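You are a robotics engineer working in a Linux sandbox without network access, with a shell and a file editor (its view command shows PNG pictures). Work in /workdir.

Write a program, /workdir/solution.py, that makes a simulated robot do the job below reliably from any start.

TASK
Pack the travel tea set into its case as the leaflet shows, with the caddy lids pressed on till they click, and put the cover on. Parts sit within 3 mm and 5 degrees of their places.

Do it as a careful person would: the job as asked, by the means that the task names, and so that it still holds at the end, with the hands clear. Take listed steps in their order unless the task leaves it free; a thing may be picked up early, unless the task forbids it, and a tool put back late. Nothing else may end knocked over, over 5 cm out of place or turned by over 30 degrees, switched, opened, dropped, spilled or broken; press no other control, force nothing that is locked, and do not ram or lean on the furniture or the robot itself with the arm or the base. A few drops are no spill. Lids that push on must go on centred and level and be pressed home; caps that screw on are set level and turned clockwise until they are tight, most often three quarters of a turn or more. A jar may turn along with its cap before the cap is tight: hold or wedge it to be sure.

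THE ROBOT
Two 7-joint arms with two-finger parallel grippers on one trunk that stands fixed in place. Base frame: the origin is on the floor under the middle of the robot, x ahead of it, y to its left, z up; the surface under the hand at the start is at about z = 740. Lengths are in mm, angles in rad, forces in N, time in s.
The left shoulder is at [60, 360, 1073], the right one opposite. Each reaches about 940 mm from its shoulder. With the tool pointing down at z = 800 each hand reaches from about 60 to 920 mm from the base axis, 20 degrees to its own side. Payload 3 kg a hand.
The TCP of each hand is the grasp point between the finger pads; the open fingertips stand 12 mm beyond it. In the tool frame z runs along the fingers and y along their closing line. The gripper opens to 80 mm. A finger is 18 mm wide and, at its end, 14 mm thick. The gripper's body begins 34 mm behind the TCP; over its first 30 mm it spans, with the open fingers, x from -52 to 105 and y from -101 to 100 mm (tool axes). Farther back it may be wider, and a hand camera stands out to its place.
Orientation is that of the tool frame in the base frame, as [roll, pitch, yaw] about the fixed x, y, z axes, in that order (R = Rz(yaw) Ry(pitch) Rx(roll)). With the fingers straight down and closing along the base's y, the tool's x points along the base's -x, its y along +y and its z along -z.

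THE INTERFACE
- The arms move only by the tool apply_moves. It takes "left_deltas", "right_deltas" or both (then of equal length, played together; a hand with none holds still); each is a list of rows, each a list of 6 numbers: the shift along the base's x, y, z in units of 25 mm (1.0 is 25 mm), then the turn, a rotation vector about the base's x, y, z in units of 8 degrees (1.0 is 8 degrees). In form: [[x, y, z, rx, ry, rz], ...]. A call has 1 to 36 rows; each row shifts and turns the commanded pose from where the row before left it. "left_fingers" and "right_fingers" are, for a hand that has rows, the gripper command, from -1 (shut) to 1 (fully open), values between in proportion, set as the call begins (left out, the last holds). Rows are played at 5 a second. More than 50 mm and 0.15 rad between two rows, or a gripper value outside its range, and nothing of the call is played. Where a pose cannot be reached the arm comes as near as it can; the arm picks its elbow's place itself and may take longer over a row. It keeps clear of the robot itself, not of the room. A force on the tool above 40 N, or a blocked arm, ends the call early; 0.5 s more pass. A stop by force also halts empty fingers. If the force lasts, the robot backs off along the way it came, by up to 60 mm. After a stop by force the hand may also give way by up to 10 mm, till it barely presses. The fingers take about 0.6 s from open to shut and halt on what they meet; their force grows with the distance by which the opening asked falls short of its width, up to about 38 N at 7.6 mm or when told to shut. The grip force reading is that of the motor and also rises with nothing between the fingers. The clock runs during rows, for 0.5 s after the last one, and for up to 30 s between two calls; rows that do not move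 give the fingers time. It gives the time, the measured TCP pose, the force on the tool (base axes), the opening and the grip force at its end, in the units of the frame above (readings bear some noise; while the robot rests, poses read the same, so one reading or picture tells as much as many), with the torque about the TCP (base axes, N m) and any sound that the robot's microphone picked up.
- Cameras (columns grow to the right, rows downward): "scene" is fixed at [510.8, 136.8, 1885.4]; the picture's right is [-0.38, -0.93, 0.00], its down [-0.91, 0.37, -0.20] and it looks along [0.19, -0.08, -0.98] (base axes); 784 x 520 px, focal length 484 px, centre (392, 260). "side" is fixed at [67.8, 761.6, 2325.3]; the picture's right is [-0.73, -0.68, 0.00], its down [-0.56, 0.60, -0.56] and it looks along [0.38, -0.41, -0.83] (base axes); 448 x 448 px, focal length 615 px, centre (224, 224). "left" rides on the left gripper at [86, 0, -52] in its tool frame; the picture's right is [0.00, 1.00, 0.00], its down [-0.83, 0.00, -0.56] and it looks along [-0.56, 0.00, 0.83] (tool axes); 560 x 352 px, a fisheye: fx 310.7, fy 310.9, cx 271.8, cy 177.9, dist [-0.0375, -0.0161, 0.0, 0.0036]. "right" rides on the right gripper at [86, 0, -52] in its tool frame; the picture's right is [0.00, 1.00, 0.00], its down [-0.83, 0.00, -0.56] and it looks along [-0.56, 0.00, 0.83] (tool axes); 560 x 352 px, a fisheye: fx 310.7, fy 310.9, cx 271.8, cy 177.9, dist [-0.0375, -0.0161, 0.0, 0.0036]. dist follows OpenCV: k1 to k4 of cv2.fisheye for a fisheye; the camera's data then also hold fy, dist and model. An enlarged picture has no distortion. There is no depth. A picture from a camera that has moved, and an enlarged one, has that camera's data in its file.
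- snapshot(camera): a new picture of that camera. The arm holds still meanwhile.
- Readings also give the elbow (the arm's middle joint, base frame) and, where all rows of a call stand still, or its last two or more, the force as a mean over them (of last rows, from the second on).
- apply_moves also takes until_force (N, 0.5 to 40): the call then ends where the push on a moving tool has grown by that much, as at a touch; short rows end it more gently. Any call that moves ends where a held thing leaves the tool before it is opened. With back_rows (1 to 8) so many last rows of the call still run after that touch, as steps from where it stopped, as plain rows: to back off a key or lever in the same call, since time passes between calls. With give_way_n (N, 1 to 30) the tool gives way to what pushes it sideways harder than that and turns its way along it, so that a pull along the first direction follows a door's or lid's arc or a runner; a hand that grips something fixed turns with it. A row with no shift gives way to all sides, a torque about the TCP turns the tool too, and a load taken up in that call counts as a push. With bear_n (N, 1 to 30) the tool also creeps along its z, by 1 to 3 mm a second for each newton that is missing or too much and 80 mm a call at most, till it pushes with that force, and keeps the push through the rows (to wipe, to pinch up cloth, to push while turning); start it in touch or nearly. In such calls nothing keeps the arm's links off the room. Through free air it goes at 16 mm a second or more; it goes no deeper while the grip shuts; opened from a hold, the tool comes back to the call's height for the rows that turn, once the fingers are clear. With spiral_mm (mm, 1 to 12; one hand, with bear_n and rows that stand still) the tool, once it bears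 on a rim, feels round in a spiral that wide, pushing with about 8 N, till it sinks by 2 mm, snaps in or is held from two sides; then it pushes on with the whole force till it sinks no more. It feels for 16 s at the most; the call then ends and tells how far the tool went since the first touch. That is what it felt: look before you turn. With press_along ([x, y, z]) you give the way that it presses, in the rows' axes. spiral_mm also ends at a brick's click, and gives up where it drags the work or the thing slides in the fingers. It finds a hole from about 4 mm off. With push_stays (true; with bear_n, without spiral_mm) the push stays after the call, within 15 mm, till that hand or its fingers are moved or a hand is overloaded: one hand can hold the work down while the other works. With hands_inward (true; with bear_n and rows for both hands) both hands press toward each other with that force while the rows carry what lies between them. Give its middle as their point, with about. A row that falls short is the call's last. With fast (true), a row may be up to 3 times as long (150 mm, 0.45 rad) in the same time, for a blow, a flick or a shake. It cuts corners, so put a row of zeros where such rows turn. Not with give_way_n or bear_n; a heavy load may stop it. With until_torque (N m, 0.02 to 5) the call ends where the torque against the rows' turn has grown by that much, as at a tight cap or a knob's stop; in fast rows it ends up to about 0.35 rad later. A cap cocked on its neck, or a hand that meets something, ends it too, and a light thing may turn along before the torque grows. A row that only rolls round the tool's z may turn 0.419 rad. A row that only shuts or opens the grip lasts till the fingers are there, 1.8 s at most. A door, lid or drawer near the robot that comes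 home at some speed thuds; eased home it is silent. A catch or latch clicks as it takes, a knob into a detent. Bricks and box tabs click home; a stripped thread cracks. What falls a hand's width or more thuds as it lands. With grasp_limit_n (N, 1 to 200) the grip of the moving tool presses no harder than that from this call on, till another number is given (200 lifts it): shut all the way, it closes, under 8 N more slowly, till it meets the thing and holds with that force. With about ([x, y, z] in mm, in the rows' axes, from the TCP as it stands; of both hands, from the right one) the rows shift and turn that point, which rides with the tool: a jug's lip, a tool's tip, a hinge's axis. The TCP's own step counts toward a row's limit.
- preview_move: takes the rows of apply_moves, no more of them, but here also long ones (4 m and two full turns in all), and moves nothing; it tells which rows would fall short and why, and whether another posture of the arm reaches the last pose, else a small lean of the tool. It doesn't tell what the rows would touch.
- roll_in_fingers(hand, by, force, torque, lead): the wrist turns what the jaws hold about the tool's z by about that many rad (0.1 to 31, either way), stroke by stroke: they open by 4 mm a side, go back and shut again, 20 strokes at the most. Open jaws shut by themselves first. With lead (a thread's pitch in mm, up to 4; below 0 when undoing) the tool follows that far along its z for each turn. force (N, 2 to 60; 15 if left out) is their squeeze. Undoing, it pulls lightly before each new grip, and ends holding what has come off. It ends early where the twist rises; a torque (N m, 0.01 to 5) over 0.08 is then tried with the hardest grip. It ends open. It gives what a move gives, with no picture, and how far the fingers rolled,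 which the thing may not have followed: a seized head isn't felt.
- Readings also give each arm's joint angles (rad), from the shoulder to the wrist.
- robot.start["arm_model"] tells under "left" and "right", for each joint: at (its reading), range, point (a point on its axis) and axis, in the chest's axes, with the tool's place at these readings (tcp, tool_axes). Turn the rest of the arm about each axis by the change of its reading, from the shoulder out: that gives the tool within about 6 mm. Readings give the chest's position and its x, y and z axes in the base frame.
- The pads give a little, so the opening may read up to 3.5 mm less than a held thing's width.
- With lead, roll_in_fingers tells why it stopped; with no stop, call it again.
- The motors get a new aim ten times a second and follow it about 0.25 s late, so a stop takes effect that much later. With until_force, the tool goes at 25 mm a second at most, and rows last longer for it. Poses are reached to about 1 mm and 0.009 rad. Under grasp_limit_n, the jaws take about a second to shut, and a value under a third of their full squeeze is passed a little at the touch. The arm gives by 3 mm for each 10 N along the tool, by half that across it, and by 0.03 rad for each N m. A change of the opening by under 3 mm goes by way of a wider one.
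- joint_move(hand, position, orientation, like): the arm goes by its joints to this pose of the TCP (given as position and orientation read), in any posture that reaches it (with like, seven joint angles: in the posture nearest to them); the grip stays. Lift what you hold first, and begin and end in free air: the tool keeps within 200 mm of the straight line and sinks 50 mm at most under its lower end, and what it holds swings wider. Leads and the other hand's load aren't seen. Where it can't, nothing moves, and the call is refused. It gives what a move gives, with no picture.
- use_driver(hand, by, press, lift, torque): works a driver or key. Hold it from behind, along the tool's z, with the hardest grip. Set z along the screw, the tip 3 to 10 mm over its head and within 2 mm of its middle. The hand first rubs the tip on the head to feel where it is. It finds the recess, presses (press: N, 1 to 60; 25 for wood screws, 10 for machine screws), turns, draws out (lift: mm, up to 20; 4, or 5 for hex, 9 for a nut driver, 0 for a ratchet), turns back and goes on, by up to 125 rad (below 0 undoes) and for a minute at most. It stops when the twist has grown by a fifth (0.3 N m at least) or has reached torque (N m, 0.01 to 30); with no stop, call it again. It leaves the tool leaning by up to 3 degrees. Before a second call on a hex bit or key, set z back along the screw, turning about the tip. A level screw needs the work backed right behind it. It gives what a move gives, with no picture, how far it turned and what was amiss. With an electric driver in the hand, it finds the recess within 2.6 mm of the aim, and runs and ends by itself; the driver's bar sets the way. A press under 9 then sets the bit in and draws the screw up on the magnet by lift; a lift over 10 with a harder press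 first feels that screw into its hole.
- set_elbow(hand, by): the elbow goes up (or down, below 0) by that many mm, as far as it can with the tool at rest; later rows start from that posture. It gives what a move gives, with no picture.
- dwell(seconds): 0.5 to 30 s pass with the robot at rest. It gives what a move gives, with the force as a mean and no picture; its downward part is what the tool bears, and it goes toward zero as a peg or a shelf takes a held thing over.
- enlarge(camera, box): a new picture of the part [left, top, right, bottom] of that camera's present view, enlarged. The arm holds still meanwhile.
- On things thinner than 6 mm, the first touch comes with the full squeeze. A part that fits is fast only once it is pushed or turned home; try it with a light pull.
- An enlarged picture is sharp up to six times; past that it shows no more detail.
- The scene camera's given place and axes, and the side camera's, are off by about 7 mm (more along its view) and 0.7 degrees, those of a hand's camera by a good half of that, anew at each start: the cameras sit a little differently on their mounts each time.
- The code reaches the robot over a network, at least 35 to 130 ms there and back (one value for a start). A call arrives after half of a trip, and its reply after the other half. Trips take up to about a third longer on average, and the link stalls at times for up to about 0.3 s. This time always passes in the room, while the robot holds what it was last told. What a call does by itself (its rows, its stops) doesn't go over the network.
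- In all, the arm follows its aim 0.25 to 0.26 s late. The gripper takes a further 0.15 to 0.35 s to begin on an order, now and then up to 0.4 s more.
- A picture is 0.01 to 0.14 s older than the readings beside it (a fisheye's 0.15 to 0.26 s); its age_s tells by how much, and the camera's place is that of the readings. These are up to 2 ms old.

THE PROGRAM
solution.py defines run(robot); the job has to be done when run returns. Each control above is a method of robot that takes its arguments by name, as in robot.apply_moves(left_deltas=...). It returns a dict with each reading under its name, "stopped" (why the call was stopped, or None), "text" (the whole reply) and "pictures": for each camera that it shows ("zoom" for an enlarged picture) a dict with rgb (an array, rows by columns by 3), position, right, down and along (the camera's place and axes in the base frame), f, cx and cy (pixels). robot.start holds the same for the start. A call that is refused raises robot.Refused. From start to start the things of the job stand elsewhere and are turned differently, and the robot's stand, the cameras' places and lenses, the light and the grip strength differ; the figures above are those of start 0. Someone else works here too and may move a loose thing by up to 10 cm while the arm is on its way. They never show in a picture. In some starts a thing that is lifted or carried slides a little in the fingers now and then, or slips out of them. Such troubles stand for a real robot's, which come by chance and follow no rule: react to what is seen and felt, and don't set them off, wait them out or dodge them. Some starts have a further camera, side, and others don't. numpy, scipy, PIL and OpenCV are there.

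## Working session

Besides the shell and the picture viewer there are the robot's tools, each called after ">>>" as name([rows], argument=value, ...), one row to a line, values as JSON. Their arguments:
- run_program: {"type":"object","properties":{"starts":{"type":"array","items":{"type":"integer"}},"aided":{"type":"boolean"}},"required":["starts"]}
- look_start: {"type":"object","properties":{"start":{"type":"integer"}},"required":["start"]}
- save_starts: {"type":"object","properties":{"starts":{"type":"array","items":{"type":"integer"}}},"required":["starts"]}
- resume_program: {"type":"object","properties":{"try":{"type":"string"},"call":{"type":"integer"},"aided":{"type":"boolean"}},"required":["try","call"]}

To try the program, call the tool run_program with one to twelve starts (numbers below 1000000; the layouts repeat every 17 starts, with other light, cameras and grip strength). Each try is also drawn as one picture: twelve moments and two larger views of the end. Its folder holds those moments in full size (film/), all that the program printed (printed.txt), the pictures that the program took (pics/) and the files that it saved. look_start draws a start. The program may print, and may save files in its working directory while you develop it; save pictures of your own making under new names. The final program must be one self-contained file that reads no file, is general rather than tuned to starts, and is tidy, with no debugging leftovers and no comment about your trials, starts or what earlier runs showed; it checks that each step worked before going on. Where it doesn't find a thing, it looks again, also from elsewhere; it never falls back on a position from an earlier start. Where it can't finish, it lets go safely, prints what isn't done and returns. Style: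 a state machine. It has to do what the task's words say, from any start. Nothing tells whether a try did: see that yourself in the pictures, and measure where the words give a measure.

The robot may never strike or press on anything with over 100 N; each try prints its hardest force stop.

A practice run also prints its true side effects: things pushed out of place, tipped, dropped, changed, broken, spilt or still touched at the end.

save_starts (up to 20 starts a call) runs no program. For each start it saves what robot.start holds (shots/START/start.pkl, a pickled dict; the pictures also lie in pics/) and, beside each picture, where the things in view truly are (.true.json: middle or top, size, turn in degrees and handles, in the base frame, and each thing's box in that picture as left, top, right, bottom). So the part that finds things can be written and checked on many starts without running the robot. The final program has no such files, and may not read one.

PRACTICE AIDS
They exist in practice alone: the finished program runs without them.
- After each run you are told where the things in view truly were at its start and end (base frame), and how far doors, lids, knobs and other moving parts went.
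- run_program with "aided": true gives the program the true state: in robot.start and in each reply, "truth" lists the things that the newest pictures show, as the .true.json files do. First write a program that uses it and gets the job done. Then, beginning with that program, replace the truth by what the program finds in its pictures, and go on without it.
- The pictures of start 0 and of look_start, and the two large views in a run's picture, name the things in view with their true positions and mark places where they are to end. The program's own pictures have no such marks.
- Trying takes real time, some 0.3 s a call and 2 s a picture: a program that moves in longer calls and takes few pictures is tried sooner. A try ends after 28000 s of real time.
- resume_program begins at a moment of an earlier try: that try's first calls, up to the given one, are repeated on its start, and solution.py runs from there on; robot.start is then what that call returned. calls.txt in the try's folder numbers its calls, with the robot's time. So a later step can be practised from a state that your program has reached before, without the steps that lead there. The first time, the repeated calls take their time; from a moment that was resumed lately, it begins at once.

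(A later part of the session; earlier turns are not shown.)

```bash
cd /workdir && sed -n 400,770p src/f_job.py
```

```text
        return self.rig.look(self.arm.name, surroundings(point, radius, height))

    def look_at(self, thing, margin):
        skin = thing.skin()
        foot = np.r_[thing.middle[:2], skin[:, 2].min()]
        return self.look_around(foot, norm(skin[:, :2] - foot[:2]).max() + margin, np.ptp(skin[:, 2]))

    def watch(self, point):
        """A view from the idle hand of a place on the table, and of the cover over it."""
        foot = np.r_[point[:2], self.table]
        arm, middle = self.idle_arm, foot + UP * 50
        viewpoint = arm.viewpoint(middle, 420.0, tool_axes(-arm.side * 45 * DEG, -15 * DEG))
        if viewpoint is not None and not arm.is_near(viewpoint, 30):
            arm.swing(viewpoint, rest=2)
        return self.rig.look(arm.name, surroundings(foot, 175.0, 170.0))

    def views_of_case(self, arm, case, stands):
        """Pictures of the case; a stand is the hand's turn, tilt and lean, its aim aside and its distance."""
        views = []
        for turn, tilt, lean, aside, distance in stands:
            axes = tool_axes(arm.bearing(case.position) - arm.side * turn * DEG, tilt * DEG, lean * DEG)
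            pose = arm.viewpoint(case.position + UP * CASE_TOP + aside * axes[:, 1] * (1, 1, 0), distance, axes)
            if pose is not None:
                arm.swing(pose, rest=2)
                views.append(self.rig.look(arm.name, case.middle + 1.2 * (case.skin() - case.middle)))
        return views

    def touch_cork(self, arm, case):
        """The height of the table, from a touch on the nearest corner of the case's cork."""
        corners = carry(case.pose, np.array([(x, y, CASE_TOP) for x in (-122, 122) for y in (-78, 78)]))
        point = corners[norm(corners - arm.shoulder).argmin()]
        for tilt in np.arange(0, -25, -6) * DEG:
            pose = make_pose(point + UP * (FINGERTIP[2] + 10), tool_axes(arm.bearing(point), tilt))
            if arm.reaches(pose, 8):
                break
        arm.swing(shifted(pose, UP * 120))
        arm.move(shifted(pose, UP * 60), pose, opening=0.0)
        touched = arm.play([shifted(pose, -UP * 16)], 1.3, until_force=4.0)
        height = carry(arm.pose, finger_points(0.0))[:, 2].min() - CASE_TOP
        if not touched or abs(height - case.position[2]) > 5:
            raise Trouble("the cork is not where it was seen")
        return height

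    def examine(self, kind, site, guesses):
        """Looks at a site from several sides for a thing of the kind, however it lies. Returns whether it is there."""
        arm, views = self.nearest_arm(site), [self.search.view.part(surroundings(site - UP * 40, 200.0, 100.0))]
        self.park(but=arm)
        for turn, tilt in np.array([(-40, 0), (20, 28), (90, 0)]) * DEG:
            viewpoint = arm.viewpoint(site, 260.0, tool_axes(arm.bearing(site) - arm.side * turn, tilt))
            if viewpoint is not None:
                arm.swing(viewpoint, rest=2)
                views.append(self.rig.look(arm.name, surroundings(site - UP * 40, 90.0, 90.0)))
        places = [self.case.pose @ upright(*slot.place) for slot in self.slots]
        guesses = guesses + [place for place in places if norm(place[:2, 3] - site[:2]) < 50]
        return self.note(find_fallen(kind, site, views, self.others(), self.table, guesses))

    def note(self, thing):
        """Adds what was found, if anything, to the loose things. Returns whether there was something."""
        if thing and self.stands_on_table(thing):
            thing.pose = upright(*thing.middle[:2], self.table, yaw_of(thing.pose))
        self.loose += [thing] if thing else []
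        return bool(thing)

    def overview(self):
        """Two pictures of the case's contents, from opposite sides."""
        self.park(but=self.rig.arms[0])
        views = self.views_of_case(self.rig.arms[0], self.case, ((160, 18, 0, 0, 240), (10, 0, 0, 0, 270)))
        if not self.refit(self.case, views):
            raise Trouble("the case is not where it was")
        return views

    def look_in_stacks(self):
        """Looks for a missing cup in the packed ones: one that has dropped into another is easily taken for it."""
        cups = [slot.thing for slot in self.topmost() if slot.kind is CUP]
        views = self.overview() if cups and CUP in self.missing() else []
        for cup in cups:
            if CUP in self.missing():
                stack = [other for other in self.packed() if norm(other.position - cup.position) < 15]
                top = fit_from([cup.pose, shifted(cup.pose, UP * NESTING)], CUP, views, self.others(*stack), FREE)
                if top.match > 0.5 and top.middle[2] - cup.middle[2] > 0.6 * NESTING:
                    self.note(top)

    def look_for_missing(self):
        """Searches the table from the hands' cameras for what the scene camera did not show."""
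        for arm in self.rig.arms if self.missing() else ():
            self.park(but=arm)
            for target in np.array([(720, 380, 0), (900, 340, 0), (850, 60, 0)]) * (1, arm.side, 0) + UP * self.table:
                viewpoint = arm.viewpoint(target, 380.0, tool_axes(arm.bearing(target), 15 * DEG))
                if self.missing() and viewpoint is not None:
                    arm.swing(viewpoint, rest=2)
                    view = self.rig.look(arm.name, surroundings(target, 230.0, 60.0))
                    self.loose += Search(view, self.table).find(self.missing(), self.others())

    # ---- the states

    def calibrate(self):
        """Finds the case, and on it the table's height and the corrections of the cameras' mounts."""
        self.park()
        scene = View(self.rig.call("snapshot", camera="scene")["pictures"]["scene"], self.rig.mounts["scene"])
        guesses = Search(scene, self.table).guesses(CASE)
        if not guesses:
            raise Trouble("the case is not in sight")
        case, mounts = Thing(CASE, guesses[0]), self.rig.mounts
        for arm in self.rig.arms:
            views = self.views_of_case(arm, case, ((-40, -8, 0, 0, 280), (10, 0, -22, -110, 270), (10, 0, 22, 110, 270),
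                                                   (90, 0, 14 * arm.side, 0, 260), (160, 18, 0, 0, 230)))
            for height_is_known in (False, True) if arm is self.rig.arms[0] else (True,):
                slack = [30, 30, 1e-6 if height_is_known else 5, 1e-6, 1e-6, 0.1]
                mount = calibrate(views, case, slack) if len(views) > 2 else None
                if mount is None:
                    raise Trouble(f"the {arm.name} camera's views of the case do not agree")
                if not height_is_known:
                    self.table = case.pose[2, 3] = self.touch_cork(arm, case)
            mounts[arm.name] = mount
            arm.park()
        view = self.rig.panorama(case.middle + 1.3 * (case.skin() - case.middle))
        mount = calibrate([view], case, np.full(6, 1e-6))
        if mount is None:
            raise Trouble("the scene camera's view of the case does not agree")
        self.case, mounts["scene"] = case, mount
        return State.SURVEY

    def survey(self):
        """Finds the case, and the things that stand on the table."""
        self.park()
        view = self.rig.panorama(workspace_grid(self.table, 20.0).reshape(-1, 3))
        untouched = [thing for thing in self.loose if not self.plan or thing is not self.plan.thing]
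        self.search, self.loose = Search(view, self.table), []
        self.find_case_again(self.search)
        self.loose = self.search.find(self.missing(), self.others())
        if self.first_image is None:
            self.first_image, untouched = view.image, self.loose
            self.table_top = cv2.convexHull(np.float32([thing.position[:2] for thing in self.others()]))
        self.newcomers = [thing for thing in self.loose
                          if all(norm(thing.position - old.position) > 4 for old in untouched)]
        return State.LOCATE if self.newcomers or self.missing() else State.CHOOSE

    def locate(self):
        """Looks closely at what has turned up in a new place, and for what is missing: it may have fallen over."""
        for thing in self.newcomers:
            self.loose.remove(thing)
            if thing.kind is not COVER:
                self.examine(thing.kind, thing.middle, [thing.pose])
        if COVER in self.missing() and self.note(find_cover(self.search)):
            self.inspected &= self.misfit(self.slots[-1], self.loose[-1]) < 5
        for kind in self.missing():
            own_place = self.goal(next(slot for slot in self.open_slots() if slot.kind is kind))[:3, 3] + UP * 30
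            for site in strange_sites(kind, self.search, self.first_image, self.others()) + [own_place]:
                if self.examine(kind, site, []):
                    break
        self.look_in_stacks()
        self.look_for_missing()
        return State.CHOOSE

    def choose(self):
        """Plans a move: of what has fallen, or the easiest of the leaflet's next step, or one that makes way."""
        waiting, self.slot, self.plan = self.open_slots(), None, None
        self.patience -= 1
        if not waiting or self.exhausted():
            return State.FINISH
        due = list({slot.kind: slot for slot in reversed(waiting) if slot.step == waiting[0].step}.values())[::-1]
        pairs = [(thing, next(slot for slot in waiting if slot.kind is thing.kind)) for thing in self.loose
                 if not self.stands_on_table(thing)][:1]
        if waiting[0].kind is COVER and not self.inspected:
            if not pairs:
                return State.INSPECT
            due = []
        if not pairs and not self.missing():
            self.plan = self.case_plan() or self.early_plan()
        pairs = pairs or [(thing, slot) for slot in due for thing in self.candidates(slot)[:2]]
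        if not pairs:
            raise Trouble(f"the {due[0].name} is not in sight")
        if not self.plan:
            self.plan, self.slot = self.best_move(pairs, due)
        return State.APPROACH

    def approach(self):
        """Hovers over the thing and measures where it is."""
        arm, thing = self.arm, self.plan.thing
        self.park(but=arm)
        self.travel(arm, self.over(thing, thing.pose @ self.plan.grasp, 45), self.plan.opening)
        view, before = self.look_at(thing, 20.0), thing.pose
        if thing.kind in (TEAPOT, PITCHER) and self.stands_on_table(thing):
            orient(thing, view, self.others(thing), 8)
        if not self.refit(thing, [view], 8.0, 4.0):
            raise Trouble(f"the {thing.kind.name} is not where it was")
        if norm(difference(thing.pose, before)[3:]) > 8 * DEG:
            return State.CHOOSE
        return {Manner.DRAG: State.DRAG, Manner.PUSH: State.PUSH}.get(self.plan.manner, State.GRASP)

    def grasp(self):
        """Comes down and takes hold of the thing."""
        arm, thing, plan = self.arm, self.plan.thing, self.plan
        self.come_down()
        plan.pick, plan.grasp, self.held = arm.pose, inverse(thing.pose) @ arm.pose, thing
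        if plan.manner is Manner.HOOK:
            arm.grip(2 * np.sqrt(thing.kind.mouth[0] ** 2 - 7 ** 2) - 26, 6)
            return State.TUG
        arm.grip(0.0, 6, grasp_limit_n=thing.kind.squeeze)
        width = arm.width
        if not (self.is_holding() and (thing.toppled or -6 < width - thing.kind.width < 3.5)):
            self.let_go()
            raise Trouble(f"the fingers closed to {width:.0f} mm on the {thing.kind.name}")
        return State.CARRY if plan.manner is Manner.LIFT else State.TUG

    def tug(self):
        """Slides a thing that the fingers reach only by its near side."""
        arm, thing = self.arm, self.held
        limit = 20.0 if thing is self.case else 12.0
        stopped = arm.play([shifted(self.plan.goal, UP / 2) @ self.plan.grasp], 6.0, until_force=limit)
        moved = arm.pose @ inverse(self.plan.grasp)
        self.place(thing, upright(*moved[:2, 3], self.table, yaw_of(moved)))
        if stopped:
            self.let_go()
            raise Trouble(f"the {thing.kind.name} did not slide freely")
        return State.RELEASE

    def drag(self):
        """Presses the shut fingers on the cover's top and draws it nearer."""
        arm, cover = self.arm, self.plan.thing
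        touch, pull = cover.pose @ self.plan.grasp, self.plan.goal[:3, 3] - cover.position
        arm.move(shifted(touch, UP * 16))
        if not arm.play([shifted(touch, -UP * 4)], 3.0, until_force=4.0):
            raise Trouble("the cover's top is not where it was seen")
        count = int(norm(pull) / 5) + 1
        arm.apply([np.r_[pull / count, 0, 0, 0] / ROW_UNITS] * count, bear_n=14.0, press_along=[0, 0, -1])
        arm.move(shifted(arm.pose, UP * 60))
        return State.SURVEY

    def push(self):
        """Pushes a thing into the open."""
        arm, way = self.arm, self.plan.goal[:3, 3] - self.plan.thing.position
        self.come_down()
        arm.play([shifted(arm.pose, way)], 4.0, until_force=8.0)
        arm.move(shifted(arm.pose, -8 * unit(way)), shifted(arm.pose, UP * 70 - 8 * unit(way)), stride=20.0)
        return State.SURVEY

    def carry(self):
        """Brings the thing over its place, and measures both."""
        arm, thing, goal = self.arm, self.held, self.destination()
        self.travel(arm, self.raised(goal, 30, 20) if thing.kind is COVER else self.raised(goal, 8, 14))
        height = arm.pose[2, 3] - goal[2, 3] + 10
        view = self.watch(goal[:3, 3]) if thing.kind is COVER else self.look_around(goal[:3, 3], 85.0, height)
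        self.plan.attempts += 1
        thing.pose = arm.pose @ inverse(self.plan.grasp)
        if thing.kind is COVER:
            there = (self.refit(thing, [view], 4.0, 0.0) and thing.match > 0.6
                     or self.refit(thing, [view], 16.0, 0.0, arm.pose[:3, [0, 2]].T))
        else:
            there = fit_held(thing, view, self.others(thing), arm.pose[:3, 1]) > 0.4
        if not (there and self.is_holding()):
            raise Trouble(f"the {thing.kind.name} is not in the fingers as it was")
        self.plan.grasp = inverse(thing.pose) @ arm.pose
        if self.slot and not self.refit(self.case, [view]):
            raise Trouble("the case is not where it was")
        if self.slot and self.slot.host:
            host, axes = self.slot.host.thing, self.slot.host.thing.pose[:3, :3]
            self.refit(host, [view], 2.0)
            host.pose = make_pose(host.position, axes)
        return State.SEAT

    def seat(self):
        """Lowers the thing until it sits; on a rim, it feels for the opening."""
        arm, thing, goal = self.arm, self.held, self.destination()
        foot = inverse(self.plan.grasp)[:3, 3]

        def short():
            return carry(arm.pose, foot)[2] - goal[2, 3]

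        def lower(to):
            return arm.play([shifted(arm.pose, UP * (to - short()))], 5.0, until_force=6.0)

        if self.slot:
            if arm.play([self.raised(goal, 3, 3)], 16.0, until_force=8.0):
                raise Trouble(f"the {thing.kind.name} met something over its place")
            arm.trim(self.raised(goal, 3, 3), foot, turn=(0.25 if thing.kind is COVER else 0.9) * DEG)
            if self.slot.play and not lower(3.0):
                arm.trim(shifted(goal, UP * 3) @ self.plan.grasp, foot, turn=2 * DEG, tries=2)
        else:
            arm.move(self.raised(goal, 8, 14))
        lower(-2.5 if self.slot else -5.0)
        self.clicked = bool(self.rig.readings["heard"])
        allowed = 2.2 if self.slot and thing.kind is not CADDY_LID else 6.5
        if short() > allowed and self.slot and self.is_holding():
            arm.apply(np.zeros((2, 6)), bear_n=9.0, spiral_mm=3.0, press_along=[0, 0, -1])
            self.clicked = bool(self.rig.readings["heard"])
        if short() > allowed:
            raise Trouble(f"the {thing.kind.name} stopped {short():.0f} mm short of its place")
        thing.pose = goal
        return State.RELEASE

    def release(self):
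        self.let_go()
        if lean_of(self.plan.goal) > DEG:
            return State.SURVEY
        return State.PRESS if self.slot and self.slot.kind is CADDY_LID and not self.clicked else State.VERIFY

    def press(self):
        """Presses a caddy lid home with the shut fingers."""
        arm, lid = self.arm, self.plan.thing
        home = make_pose(carry(lid.pose, UP * lid.kind.height) + FINGERTIP, tool_axes(arm.split(arm.pose)[3]))
        arm.move(shifted(home, UP * 14), opening=0.0, rest=3)
        arm.trim(shifted(home, UP * 14), FINGERTIP, 0.7)
        arm.play([shifted(arm.pose, -UP * 29)], 2.0, until_force=36.0)
        self.clicked, left = bool(self.rig.readings["heard"]), arm.pose[2, 3] - home[2, 3]
        arm.move(shifted(home, UP * 45), opening=60.0, rest=2)
        if not self.clicked and left > 2.0:
            raise Trouble("the caddy lid did not click")
        return State.VERIFY

    def verify(self):
        """Looks whether the thing sits in its place; one that is off stays loose and is set anew."""
        thing, slot = self.plan.thing, self.slot
        margin = max(75.0 - thing.kind.radius, 20.0)
        view = self.watch(thing.position) if thing.kind is COVER else self.look_at(thing, margin)
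        if slot and thing.kind is not COVER:
            self.refit(self.case, [view])
        reach = 4.0 if self.plan.manner is Manner.LIFT else 12.0
        if not self.refit(thing, [view], reach, np.inf if thing.kind is CADDY_LID and self.clicked else 2.0):
            raise Trouble(f"the {thing.kind.name} is not where it was put")
        if slot and not self.sets_anew(slot, thing):
            self.loose.remove(thing)
            slot.thing, self.patience = thing, PATIENCE
        return State.CHOOSE

    def inspect(self):
        """Looks over the contents before the cover hides them; what has left its place is packed again."""
        views, self.inspected = self.overview(), True
        for slot in self.topmost():
            there = self.refit(slot.thing, views, 3.0, 2.0)
            if not there or self.sets_anew(slot, slot.thing):
                self.loose += [slot.thing] if there else []
                slot.thing, self.inspected = None, False
        if self.missing():
            raise Trouble("not in the case: " + ", ".join(kind.name for kind in self.missing()))
        return State.CHOOSE

    def recover(self):
        """Tries once more to seat what is still held, or else puts it back; frees an empty hand."""
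        if self.held and self.plan.manner is not Manner.LIFT:
            self.let_go()
        if self.is_holding():
            return State.CARRY if self.plan.attempts < 2 and self.patience > 1 else State.PUT_BACK
        self.held = None
        for arm in self.rig.arms:
            if arm.pose[2, 3] < HIGH - 20:
                arm.move(shifted(arm.pose, UP * 60), stride=20.0)
        return State.SURVEY if self.case else State.CALIBRATE

    def put_back(self):
        """Sets the held thing down where it was taken."""
        self.travel(self.arm, shifted(self.plan.pick, UP * 25))
        self.arm.play([shifted(self.plan.pick, -UP * 4)], 5.0, until_force=6.0)
        self.held.pose = self.arm.pose @ inverse(self.plan.grasp)
        self.let_go()
        return State.SURVEY

    def finish(self):
        """Leaves the hands empty and clear."""
        if self.is_holding():
            self.put_back()
        self.park()
        return State.DONE


def run(robot):
    Job(robot).run()
```

```bash
cd /workdir && ls runs/033_start176/pics | wc -l; ls runs/033_start176/pics | grep png | tail -90 | tr '\n' ' '; grep -n "left the tool" runs/033_start176/calls.txt | cut -c1-300; wc -l runs/033_start176/calls.txt; head -5 runs/033_start176/calls.txt | cut -c1-300; ls dev tmp | head -150; cat mk.sh
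```

```text
308
296_zoom.png 303_zoom.png 313_zoom.png 315_zoom.png 322_zoom.png 332_zoom.png 334_zoom.png 342_zoom.png 350_zoom.png 352_zoom.png 360_zoom.png 361_zoom.png 362_zoom.png 363_zoom.png 364_zoom.png 365_zoom.png 366_zoom.png 370_zoom.png 372_zoom.png 374_zoom.png 377_zoom.png 378_zoom.png 379_zoom.png 380_zoom.png 381_zoom.png 382_zoom.png 383_zoom.png 387_zoom.png 389_zoom.png 391_zoom.png 394_zoom.png 395_zoom.png 396_zoom.png 397_zoom.png 398_zoom.png 399_zoom.png 400_zoom.png 403_zoom.png 406_zoom.png 408_zoom.png 411_zoom.png 412_zoom.png 413_zoom.png 414_zoom.png 415_zoom.png 416_zoom.png 417_zoom.png 420_zoom.png 422_zoom.png 424_zoom.png 428_zoom.png 429_zoom.png 430_zoom.png 431_zoom.png 432_zoom.png 433_zoom.png 434_zoom.png 437_zoom.png 439_zoom.png 441_zoom.png 444_zoom.png 445_zoom.png 446_zoom.png 447_zoom.png 448_zoom.png 449_zoom.png 450_zoom.png 454_zoom.png 456_zoom.png 458_zoom.png 461_zoom.png 462_zoom.png 463_zoom.png 464_zoom.png 465_zoom.png 466_zoom.png 467_zoom.png 470_zoom.png 472_zoom.png 474_zoom.png 478_zoom.png 479_zoom.png 480_zoom.png 481_zoom.png 482_zoom.png 483_zoom.png 484_zoom.png 487_zoom.png 489_zoom.png 491_zoom.png 448 runs/033_start176/calls.txt
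1 2.6 s apply_moves
2 4.9 s joint_move
3 6.5 s apply_moves
4 8.9 s joint_move
5 9.0 s snapshot
dev:
cal.py
calib0.py
calib1.py
calib2.py
chk_posture.py
col.py
drop.py
drv1.py
drv10.py
drv2.py
drv3.py
drv4.py
drv5.py
drv6.py
drv7.py
drv8.py
drv9.py
drvR.py
fk0.py
fv.py
lg.sh
lib.py
mont.py
p1.py
probe_lib.py
rect.py
rect2.py
st.py
sv.py
t1.py
t10.py
t11.py
t12.py
t13.py
t14.py
t15.py
t16.py
t17.py
t18.py
t2.py
t3.py
t4.py
t5.py
t6.py
t7.py
t8.py
t9.py
tune.py
vis0.py
wrap.py

tmp:
a.png
a.txt
b.png
b.txt
c1.py
c2.py
cal1.npy
chk.py
conf.py
cov.py
cv.py
d1.py
d2.py
d3.py
d4.py
d5.py
drift.py
e1.py
e2.py
e3.py
e30.py
e31.py
e32.py
e4.py
e5.py
e6.py
e7.py
e8.py
ed.py
ev.py
ff.py
ff2.out
ff2.py
fk.py
held_025.pkl
held_028.pkl
i1.py
i2.py
l1.py
leaf.png
leaf.py
m.png
m.py
m0.png
m1.png
m1.py
m2.png
mem.txt
o.txt
o1
o1.txt
o2
o2.txt
o25.txt
pano0.png
pano1.png
pano2.png
pano3.png
pano4.png
pano5.png
pano6.png
pano7.png
pano8.png
r0.txt
r1.py
r1.txt
r2.py
r3.py
r4.py
r5.py
resume.json
s1.py
src_before_recover
t031.txt
t5_before.txt
tp.py
v.png
v0.png
v1.png
v1.py
v2.py
x.py
y.py
#!/bin/bash
cd /workdir; cat src/*.py ${1:+dev/$1.py} ${2:+dev/$2.py} > solution.py; python -m py_compile solution.py && wc -l solution.py
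```

```bash
cd /workdir && cat src/a_shapes.py
```

```text
"""Packs the travel tea set into its case in the leaflet's order and puts the cover on.

Lengths are in mm and angles in rad. A pose is a 4 x 4 matrix in the base frame.
Every thing has a 3-D model that is fitted to the edges in the pictures.
"""
from dataclasses import dataclass
from enum import Enum, auto
from functools import cached_property
from itertools import islice

import cv2
import numpy as np
from scipy.optimize import least_squares, linear_sum_assignment
from scipy.spatial.transform import Rotation

DEG = np.pi / 180
UP = np.array([0.0, 0.0, 1.0])
UPSIDE_DOWN = np.diag([1.0, -1.0, -1.0])


# ---------------------------------------------------------------- poses

def rot(vector):
    return Rotation.from_rotvec(vector).as_matrix()


def rotvec(matrix):
    return Rotation.from_matrix(matrix).as_rotvec()


def make_pose(position=(0, 0, 0), matrix=np.eye(3)):
    pose = np.eye(4)
    pose[:3, :3], pose[:3, 3] = matrix, position
    return pose


def upright(x, y, z, yaw=0.0):
    return make_pose((x, y, z), rot(UP * yaw))


def shifted(pose, shift):
    return make_pose(pose[:3, 3] + shift, pose[:3, :3])


def nudged(pose, step):
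    """The pose shifted by step[:3] and turned about its own origin by step[3:] (base axes)."""
    return make_pose(pose[:3, 3] + step[:3], rot(step[3:]) @ pose[:3, :3])


def difference(pose, origin):
    """The step that nudges origin onto pose."""
    return np.r_[pose[:3, 3] - origin[:3, 3], rotvec(pose[:3, :3] @ origin[:3, :3].T)]


def inverse(pose):
    return np.linalg.inv(pose)


def carry(pose, points):
    return points @ pose[:3, :3].T + pose[:3, 3]


def norm(vectors):
    return np.linalg.norm(vectors, axis=-1)


def unit(vectors):
    return vectors / (norm(vectors)[..., None] + 1e-12)


def wrap(angle, period=2 * np.pi):
    return (angle + period / 2) % period - period / 2


def yaw_of(pose):
    return np.arctan2(pose[1, 0] - pose[0, 1], pose[0, 0] + pose[1, 1])


def lean_of(pose):
    return np.arccos(np.clip(pose[2, 2], -1, 1))


def heading(angle):
    return np.stack([np.cos(angle), np.sin(angle), np.zeros_like(angle)], -1)


def along(corners, spacing):
    """Evenly spread points on a polyline, with their tangents."""
    corners = np.asarray(corners, float)
    points, tangents = [], []
    for a, b in zip(corners[:-1], corners[1:]):
        count = max(1, round(norm(b - a) / spacing))
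        points.append(a + (np.arange(count)[:, None] + 0.5) / count * (b - a))
        tangents.append(np.tile(unit(b - a), (count, 1)))
    return np.vstack(points), np.vstack(tangents)


def joined(pairs):
    return tuple(np.vstack(column) for column in zip(*pairs))


def circle(x, y, z, radius, spacing):
    angle = np.linspace(0, 2 * np.pi, max(12, round(2 * np.pi * radius / spacing)), endpoint=False)
    return radius * heading(angle) + (x, y, z), heading(angle + np.pi / 2)


def rectangle(x0, x1, y0, y1, z, spacing):
    return along([(x0, y0, z), (x1, y0, z), (x1, y1, z), (x0, y1, z), (x0, y0, z)], spacing)


# ---------------------------------------------------------------- solids
# A solid gives its signed distance, points on its skin, and the edges seen from an eye point.

class Section:
    """A polygon with a table of its signed distances."""
    CELL, MARGIN = 0.25, 6.0

    def __init__(self, corners):
        self.corners = np.array(corners, float)
        self.low = self.corners.min(0) - self.MARGIN
        self.high = self.corners.max(0) + self.MARGIN
        columns, rows = np.rint((self.high - self.low) / self.CELL).astype(int) + 1
        mask = np.zeros((rows, columns), np.uint8)
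        cv2.fillPoly(mask, [np.rint((self.corners - self.low) / self.CELL).astype(np.int32)], 1)
        outside, inside = (cv2.distanceTransform(m, cv2.DIST_L2, 5) for m in (1 - mask, mask))
        self.table = (outside - np.maximum(inside - 1, 0)) * self.CELL

    def distance(self, a, b):
        ca, cb = np.clip(a, self.low[0], self.high[0]), np.clip(b, self.low[1], self.high[1])
        rows = np.rint((cb - self.low[1]) / self.CELL).astype(int)
        columns = np.rint((ca - self.low[0]) / self.CELL).astype(int)
        return self.table[rows, columns] + np.maximum(abs(a - ca), abs(b - cb))


class Lathe:
    """A profile of (radius, height) turned about z; it starts and ends on the axis, from below."""

    def __init__(self, profile, creases):
        self.profile, self.creases = np.array(profile, float), creases
        self.section = Section(np.vstack([self.profile, self.profile[::-1] * (-1, 1)]))
        self.normals = unit(np.diff(self.profile, axis=0))[:, ::-1] * (1, -1)

    def distance(self, points):
        return self.section.distance(np.hypot(points[..., 0], points[..., 1]), points[..., 2])

    def skin(self, spacing):
        rings = np.vstack([along(self.profile, spacing)[0], self.profile[1:-1]])
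        return np.vstack([circle(0, 0, z, r, spacing)[0] for r, z in rings])

    def edges(self, eye):
        found = []
        for i, (r, z) in enumerate(self.profile[1:-1], 1):
            points, tangents = circle(0, 0, z, r, 2.5)
            sight = eye - points
            outward = (sight[:, :2] * points[:, :2]).sum(1) / r
            below, above = (nr * outward + nz * sight[:, 2] > 0 for nr, nz in self.normals[i - 1:i + 1])
            keep = (below != above) | (below & (i in self.creases))
            found.append((points[keep], tangents[keep]))
        for (r0, z0), (r1, z1), (nr, nz) in zip(self.profile, self.profile[1:], self.normals):
            cosine = (nr * r0 + nz * (z0 - eye[2])) / (nr * np.hypot(eye[0], eye[1]) + 1e-9)
            if abs(cosine) < 1 and abs(z1 - z0) > 2.5:
                for angle in np.arctan2(eye[1], eye[0]) + np.arccos(cosine) * np.array([-1, 1]):
                    found.append(along([r0 * heading(angle) + UP * z0, r1 * heading(angle) + UP * z1], 2.5))
        return joined(found)


class LippedLathe(Lathe):
    """A lathe whose rim, given by the (radius, height) of its edges, is drawn out to a pouring lip toward +x."""

    def __init__(self, profile, creases, rim):
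        super().__init__(profile, creases)
        angles = np.linspace(-0.4, 0.4, 27)
        self.lip = [(r * heading(angles) + UP * z, heading(angles + np.pi / 2)) for r, z in rim]
        self.neck = self.profile[:, 1].max() - 18

    def _drawn_out(self, points, sign=1):
        angle = np.arctan2(points[..., 1], points[..., 0])
        share = np.clip((points[..., 2] - self.neck) / 18, 0, 1)
        return points + sign * (4.7 * share * np.exp(-(angle / 0.18) ** 2))[..., None] * heading(angle)

    def distance(self, points):
        return super().distance(self._drawn_out(points, -1))

    def skin(self, spacing):
        return self._drawn_out(super().skin(spacing))

    def edges(self, eye):
        points, tangents = super().edges(eye)
        plain = (abs(np.arctan2(points[:, 1], points[:, 0])) > 0.4) | (points[:, 2] < self.neck)
        points, tangents = joined([(points[plain], tangents[plain]), *self.lip])
        return self._drawn_out(points), unit(self._drawn_out(points + 0.1 * tangents) - self._drawn_out(points))


class Tube:
    """A round bar along knots of (x, z, radius) in the plane y = 0."""

    def __init__(self, knots, has_mouth=False):
        self.knots, self.has_mouth = np.array([(x, 0, z, r) for x, z, r in knots], float), has_mouth

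    def distance(self, points):
        nearest = np.inf
        for a, b in zip(self.knots, self.knots[1:]):
            run = b[:3] - a[:3]
            share = np.clip((points - a[:3]) @ run / (run @ run), 0, 1)
            gap = norm(points - a[:3] - share[..., None] * run) - a[3] - share * (b[3] - a[3])
            nearest = np.minimum(nearest, gap)
        return nearest

    def skin(self, spacing):
        spine, tangents = along(self.knots, spacing)
        across = np.cross(unit(tangents[:, :3]), (0, 1, 0))
        angles = np.arange(0, 2 * np.pi, min(spacing / self.knots[:, 3].max(), 1.0))
        return np.vstack([spine[:, :3] + spine[:, 3:] * (np.cos(a) * across + (0, np.sin(a), 0)) for a in angles])

    def edges(self, eye):
        spine, tangents = along(self.knots, 2.0)
        middle, radius, tangents = spine[:, :3], spine[:, 3:], unit(tangents[:, :3])
        side = np.cross(tangents, unit(eye - middle))
        keep = norm(side) > 0.4
        flanks = [((middle + sign * radius * unit(side))[keep], tangents[keep]) for sign in (-1, 1)]
        axes = np.array([np.cross((0, 1, 0), tangents[-1]), (0, 1, 0), tangents[-1]])
        mouth, run = circle(0, 0, 0, radius[-1, 0], 2.0)
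        return joined(flanks + [(self.knots[-1, :3] + mouth @ axes, run @ axes)] * self.has_mouth)


class Bar:
    """A section of (y, z) drawn out along x."""

    def __init__(self, corners, half_length, creases):
        self.section, self.half = Section(corners), half_length
        self.ring = np.array(corners + corners[:1], float)
        lines = [along([(-half_length, *corners[i]), (half_length, *corners[i])], 5.0) for i in creases]
        ends = [along(np.c_[np.full(len(self.ring), x), self.ring], 2.0) for x in (-half_length, half_length)]
        self.lines = joined(lines + ends)

    def distance(self, points):
        return np.maximum(self.section.distance(points[..., 1], points[..., 2]), abs(points[..., 0]) - self.half)

    def skin(self, spacing):
        ring = np.vstack([along(self.ring, spacing)[0], self.ring])
        places = np.linspace(-self.half, self.half, round(2 * self.half / spacing) + 1)
        return np.vstack([np.c_[np.full(len(ring), x), ring] for x in places])

    def edges(self, eye):
        return self.lines


class Block:
    """A box between two corners, with the edges that are to be looked for."""

    def __init__(self, low, high, lines=(np.empty((0, 3)), np.empty((0, 3)))):
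        self.low, self.high, self.lines = np.minimum(low, high), np.maximum(low, high), lines

    def distance(self, points):
        return np.maximum(self.low - points, points - self.high).max(-1)

    def skin(self, spacing):
        ticks = [np.linspace(a, b, int(np.ceil((b - a) / spacing)) + 1) for a, b in zip(self.low, self.high)]
        faces = [[t[[0, -1]] if i == k else t for i, t in enumerate(ticks)] for k in range(3)]
        return np.vstack([np.stack(np.meshgrid(*face), -1).reshape(-1, 3) for face in faces])

    def edges(self, eye):
        return self.lines


class Hood(Block):
    """A box that is open below."""

    def skin(self, spacing):
        points = super().skin(spacing)
        return points[(points[:, 2] > self.low[2]) | (abs(points[:, :2]) == self.high[:2]).any(1)]


# ---------------------------------------------------------------- the tea set

CASE_TOP, CASE_RIM, POCKET_FLOOR, SLOT_FLOOR, COVER_TOP = 36.0, 26.0, 18.0, 29.0, 80.5
POCKETS = {"cup 1": (-98, -56, 22), "cup 2": (-32, -56, 22), "cup 3": (34, -56, 22),
           "blue": (103, -50, 23), "red": (103, 50, 23), "pitcher": (34, 50, 28), "teapot": (-66, 50, 33)}
SCOOP_SLOT, TEAPOT_SLOT = (-86, 26, -20, 10), (-126, -6, 41, 59)


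def depth_in_pockets(points):
    """How far points of the case's frame lie inside the outline of a pocket (below 0: outside all)."""
    x, y = points[..., 0], points[..., 1]
    depths = [r - np.hypot(x - px, y - py) for px, py, r in POCKETS.values()]
    depths += [np.minimum.reduce([x - x0, x1 - x, y - y0, y1 - y]) for x0, x1, y0, y1 in (SCOOP_SLOT, TEAPOT_SLOT)]
    return np.max(depths, 0)


class Insert(Block):
    """The case's cork insert with its pockets."""

    def __init__(self):
        outlines = [circle(x, y, CASE_TOP, r, 5.0) for x, y, r in POCKETS.values()]
        outlines += [rectangle(*box, CASE_TOP, 5.0) for box in (SCOOP_SLOT, TEAPOT_SLOT)]
        points, tangents = joined(outlines)
        keep = depth_in_pockets(points) < 0.1
        super().__init__((-135, -90, POCKET_FLOOR), (135, 90, CASE_TOP), (points[keep], tangents[keep]))

    def distance(self, points):
        return np.maximum(super().distance(points), depth_in_pockets(points))

    def skin(self, spacing):
        points = super().skin(spacing)
        return points[depth_in_pockets(points) < 0]

    def edges(self, eye):
        """The pockets and the cork's sides, but for a side so aslant that its two edges cannot be told apart."""
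        points, tangents = rectangle(-135, 135, -90, 90, CASE_TOP, 5.0)
        facing = (np.cross(tangents, UP) * unit(eye - points)).sum(1)
        upper, lower = (facing < 0.04) | (facing > 0.25), facing > 0.25
        return joined([self.lines, (points[upper], tangents[upper]),
                       (points[lower] - UP * (CASE_TOP - CASE_RIM), tangents[lower])])


@dataclass(eq=False)
class Kind:
    """A sort of thing. Its frame stands in the middle of its foot, z up."""
    name: str
    colour: str
    solids: list
    period: float = 0.0     # the turn about z after which it looks the same; 0 for a round thing
    rims: tuple = ()        # (radius, height) of the circles that it shows from above
    width: float = 0.0      # between the pads
    grips: tuple = ()       # (height of the fingertips, offset of the pads from its axis, cost)
    mouth: tuple = ()       # (radius, height) of the opening by which it can be drawn along the table
    spread: float = 5.0     # by how much the fingers open to leave it
    across: bool = False    # the pads must close along its y
    squeeze: float = 20.0
    jolts: tuple = ()       # x, y, z and turn by which a fit may be off, since it took one edge for another
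    hold: tuple = (0, 0, 0, 0)      # x, y, z and turn of the frame in which the grips are given

    def distance(self, points):
        return np.min([solid.distance(points) for solid in self.solids], 0)

    def edges(self, eye):
        return joined([solid.edges(eye) for solid in self.solids])

    @cached_property
    def body(self):
        """The kind without handle, spout or lip."""
        main = self.solids[0]
        if isinstance(main, Lathe):
            return Kind(self.name, self.colour, [Lathe(main.profile, main.creases)])
        return Kind(self.name, self.colour, [main], self.period)

    @cached_property
    def resting(self):
        """For each lean in degrees, the lean at which it comes to rest when it is let go on the table."""
        leans, skin = np.arange(181), self.body.skin - self.body.skin.mean(0)
        heights = -(np.outer(np.cos(leans * DEG), skin[:, 2]) + np.outer(np.sin(leans * DEG), skin[:, 0])).min(1)
        for _ in range(90):
            near = np.clip(leans[:, None] + (0, -2, 2), 0, 180)
            leans = near[np.arange(181), heights[near].argmin(1)]
        return leans

    @cached_property
    def fine_skin(self):
        return np.vstack([solid.skin(1.3) for solid in self.solids])

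    @cached_property
    def skin(self):
        spacing = 4.0 if self.radius < 100 else 12.0
        return np.vstack([solid.skin(spacing) for solid in self.solids])

    @cached_property
    def radius(self):
        return max(norm(solid.skin(6.0)[:, :2]).max() for solid in self.solids)

    @cached_property
    def height(self):
        return max(solid.skin(6.0)[:, 2].max() for solid in self.solids)


def caddy(colour):
    body = Lathe([(0, 0), (20, 0), (22, 2), (22, 50), (20, 50), (20, 57.3), (18.4, 59), (0, 59)], (4,))
    return Kind(colour + " caddy", colour, [body], rims=((20, 57.3),), width=44,
                grips=((30, 0, 0), (37, 0, 1)))


CASE = Kind("case", "cork", [Insert(), Block((-141, -96, 0), (141, 96, POCKET_FLOOR))]
            + [Block((x, -96, 0), (x * 141 / 135, 96, CASE_RIM)) for x in (-135, 135)]
            + [Block((-141, y, 0), (141, y * 96 / 90, CASE_RIM)) for y in (-90, 90)], 2 * np.pi,
            width=25, grips=((24, 0, 0), (28, 0, 2)), spread=15.0, across=True, squeeze=30.0,
            hold=(1, -56, 0, np.pi / 2))
COVER = Kind("cover", "wood", [
    Hood((-141, -96, 0), (141, 96, COVER_TOP), joined(
        [rectangle(-141, 141, -96, 96, z, 7.0) for z in (0, COVER_TOP)]
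        + [along([(x, y, 0), (x, y, COVER_TOP)], 7.0) for x in (-141, 141) for y in (-96, 96)])),
    Tube([(-50, COVER_TOP, 6), (-50, 98, 6), (-46.5, 106.5, 6), (-38, 110, 6),
          (38, 110, 6), (46.5, 106.5, 6), (50, 98, 6), (50, COVER_TOP, 6)])],
    np.pi, width=12, grips=((101, 0, 0),), spread=20.0, across=True, squeeze=200.0)
SCOOP = Kind("scoop", "wood", [
    Bar([(-8.7, 0), (8.7, 0), (14, 5.4), (14, 17.8), (11, 17.8), (11, 7.7), (7.3, 3.4), (-7.3, 3.4), (-11, 7.7),
         (-11, 17.8), (-14, 17.8), (-14, 5.4)], 55, (2, 3, 4, 9, 10, 11))],
    np.pi, width=28, across=True,
    grips=((11, 0, 0), (12.5, 0, 1), (11, 12, 0.5), (11, 24, 1.2), (11, 34, 2.2), (11, 44, 4)),
    jolts=((8, 0, 0, 0), (0, 3, 0, 0), (0, 0, 3, 0), (0, 0, 0, 0.055), (0, 1.5, 0, 0.03), (0, 1.5, 0, -0.03)))
CUP = Kind("cup", "green", [
    Lathe([(0, 0), (12.1, 0), (13.3, 1), (26.3, 30.9), (25.7, 32), (24.3, 32), (23.9, 31.1), (13.9, 9.3), (0, 9.3)],
          (7,))],
    rims=((26.3, 31.5),), width=53, grips=((23, 0, 0), (25, 0, 1)), mouth=(21.0, 31.5))
BLUE_CADDY, RED_CADDY = caddy("blue"), caddy("red")
CADDY_LID = Kind("caddy lid", "gold", [
    Lathe([(0, 9.5), (20.3, 9.5), (20.3, 0), (23, 0), (23, 12.2), (21.5, 14.4), (0, 14.4)], (2, 3, 5))],
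    rims=((23, 12.2),), width=46, grips=((2.5, 0, 0), (4, 0, 1)), squeeze=30.0)
PITCHER = Kind("pitcher", "green", [
    LippedLathe([(0, 0), (24, 0), (27, 2.8), (27, 57.1), (26.3, 58), (24.5, 58), (24, 57.1), (24, 5.2), (0, 5.2)],
                (7,), ((27, 57.2), (24.3, 57.7)))],
    2 * np.pi, rims=((27, 57.5), (24.3, 57.5)), width=54, grips=((30, 0, 0), (38, 0, 1)), mouth=(24.0, 57.5),
    jolts=((0, 0, 0, 0.06),))
TEAPOT = Kind("teapot", "green", [
    Lathe([(0, 0), (22, 0), (31.7, 14.2), (31.7, 33.5), (24.2, 49.2), (22.7, 50.2), (21.4, 49.1), (29.5, 33),
           (29.5, 14), (21, 3), (0, 3)], (6,)),
    Tube([(-30, 36.5, 3.3), (-44, 39.3, 3.3), (-50.6, 37.8, 3.3), (-54.2, 31, 3.3), (-53.4, 23, 3.3),
          (-48.1, 17.2, 3.3), (-32, 14.7, 3.3)]),
    Tube([(32, 22.3, 6.4), (41.1, 25.8, 5.8), (44.7, 28.9, 5.5), (53.3, 46.8, 3.5)], True)],
    2 * np.pi, rims=((21.5, 49.2),), width=64, squeeze=30.0,
    grips=((22.5, 0, 0), (25, 0, 1), (22.5, 5, 1.5), (27, 0, 3), (13, 0, 0), (13, 6, 1)), mouth=(21.4, 49.1),
    jolts=((0, 0, 0, 0.05), (0, 0, 0, 0.11)))
STRAINER = Kind("strainer", "steel", [
    Lathe([(0, 0), (14.5, 0), (23, 13), (23, 17.6), (28.7, 17.6), (28.7, 26.6), (21, 26.6), (21, 14), (13.4, 2.4),
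           (0, 2.4)], (4, 5, 6, 8))],
    rims=((28.7, 26.6), (21, 26.6)), width=57.6, grips=((16, 0, 0), (19.5, 0, 1)), mouth=(21.0, 26.6))
INFUSER = Kind("infuser", "steel", [
    Lathe([(0, 0), (16.5, 0), (20, 5), (20, 34.3), (24.1, 34.3), (24.1, 43.3), (17.8, 43.3), (17.8, 2), (0, 2)],
          (4, 5, 6))],
    rims=((24.1, 43.3), (17.8, 43.3)), width=48.2, grips=((35.5, 0, 0), (37, 0, 1)), mouth=(17.8, 43.3))
TEAPOT_LID = Kind("teapot lid", "green", [
    Lathe([(0, 0), (15, 0), (16.5, 2), (16.5, 6), (24.3, 6), (24.3, 8.8), (6, 14.5), (7, 17), (7, 24.4), (5.8, 25.6),
           (0, 25.6)], ())],
    rims=((24.3, 7.5),), width=14, grips=((16.5, 0, 0), (18, 0, 1)))


@dataclass(eq=False)
class Thing:
    kind: Kind
    pose: np.ndarray
    match: float = 0.0      # the share of its edges that the last fit found
    edges_seen: int = 0     # how many points of its edges that fit had in view

    @property
    def position(self):
        return self.pose[:3, 3]

    @property
    def middle(self):
        return carry(self.pose, UP * self.kind.height / 2)

    @property
    def toppled(self):
        return lean_of(self.pose) > 25 * DEG

    def distance(self, points):
        return self.kind.distance(carry(inverse(self.pose), points))

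    def skin(self):
        return carry(self.pose, self.kind.skin)


def fingers(opening):
    """Both fingers in the tool frame, each as a pad and two steps of its shank."""
    half = opening / 2
    steps = ((9, 0, 14.5, 12, -6), (10, 0, 21, -6, -14), (11, 0, 26.5, -14, -34))
    return [Block((-x, side * (half + inner), z0), (x, side * (half + outer), z1))
            for side in (-1, 1) for x, inner, outer, z0, z1 in steps]


HAND_BODY = [Block((-19, -103, -34), (19, 103, -60)), Block((-26, -103, -60), (26, 103, -105)),
             Block((-52, -17, -43), (-27, 17, -86)), Block((26, -16, -70), (76, 16, -100)),
             Block((74, -16, -46), (109, 16, -85)), Block((-48, -48, -105), (48, 48, -200))]
```

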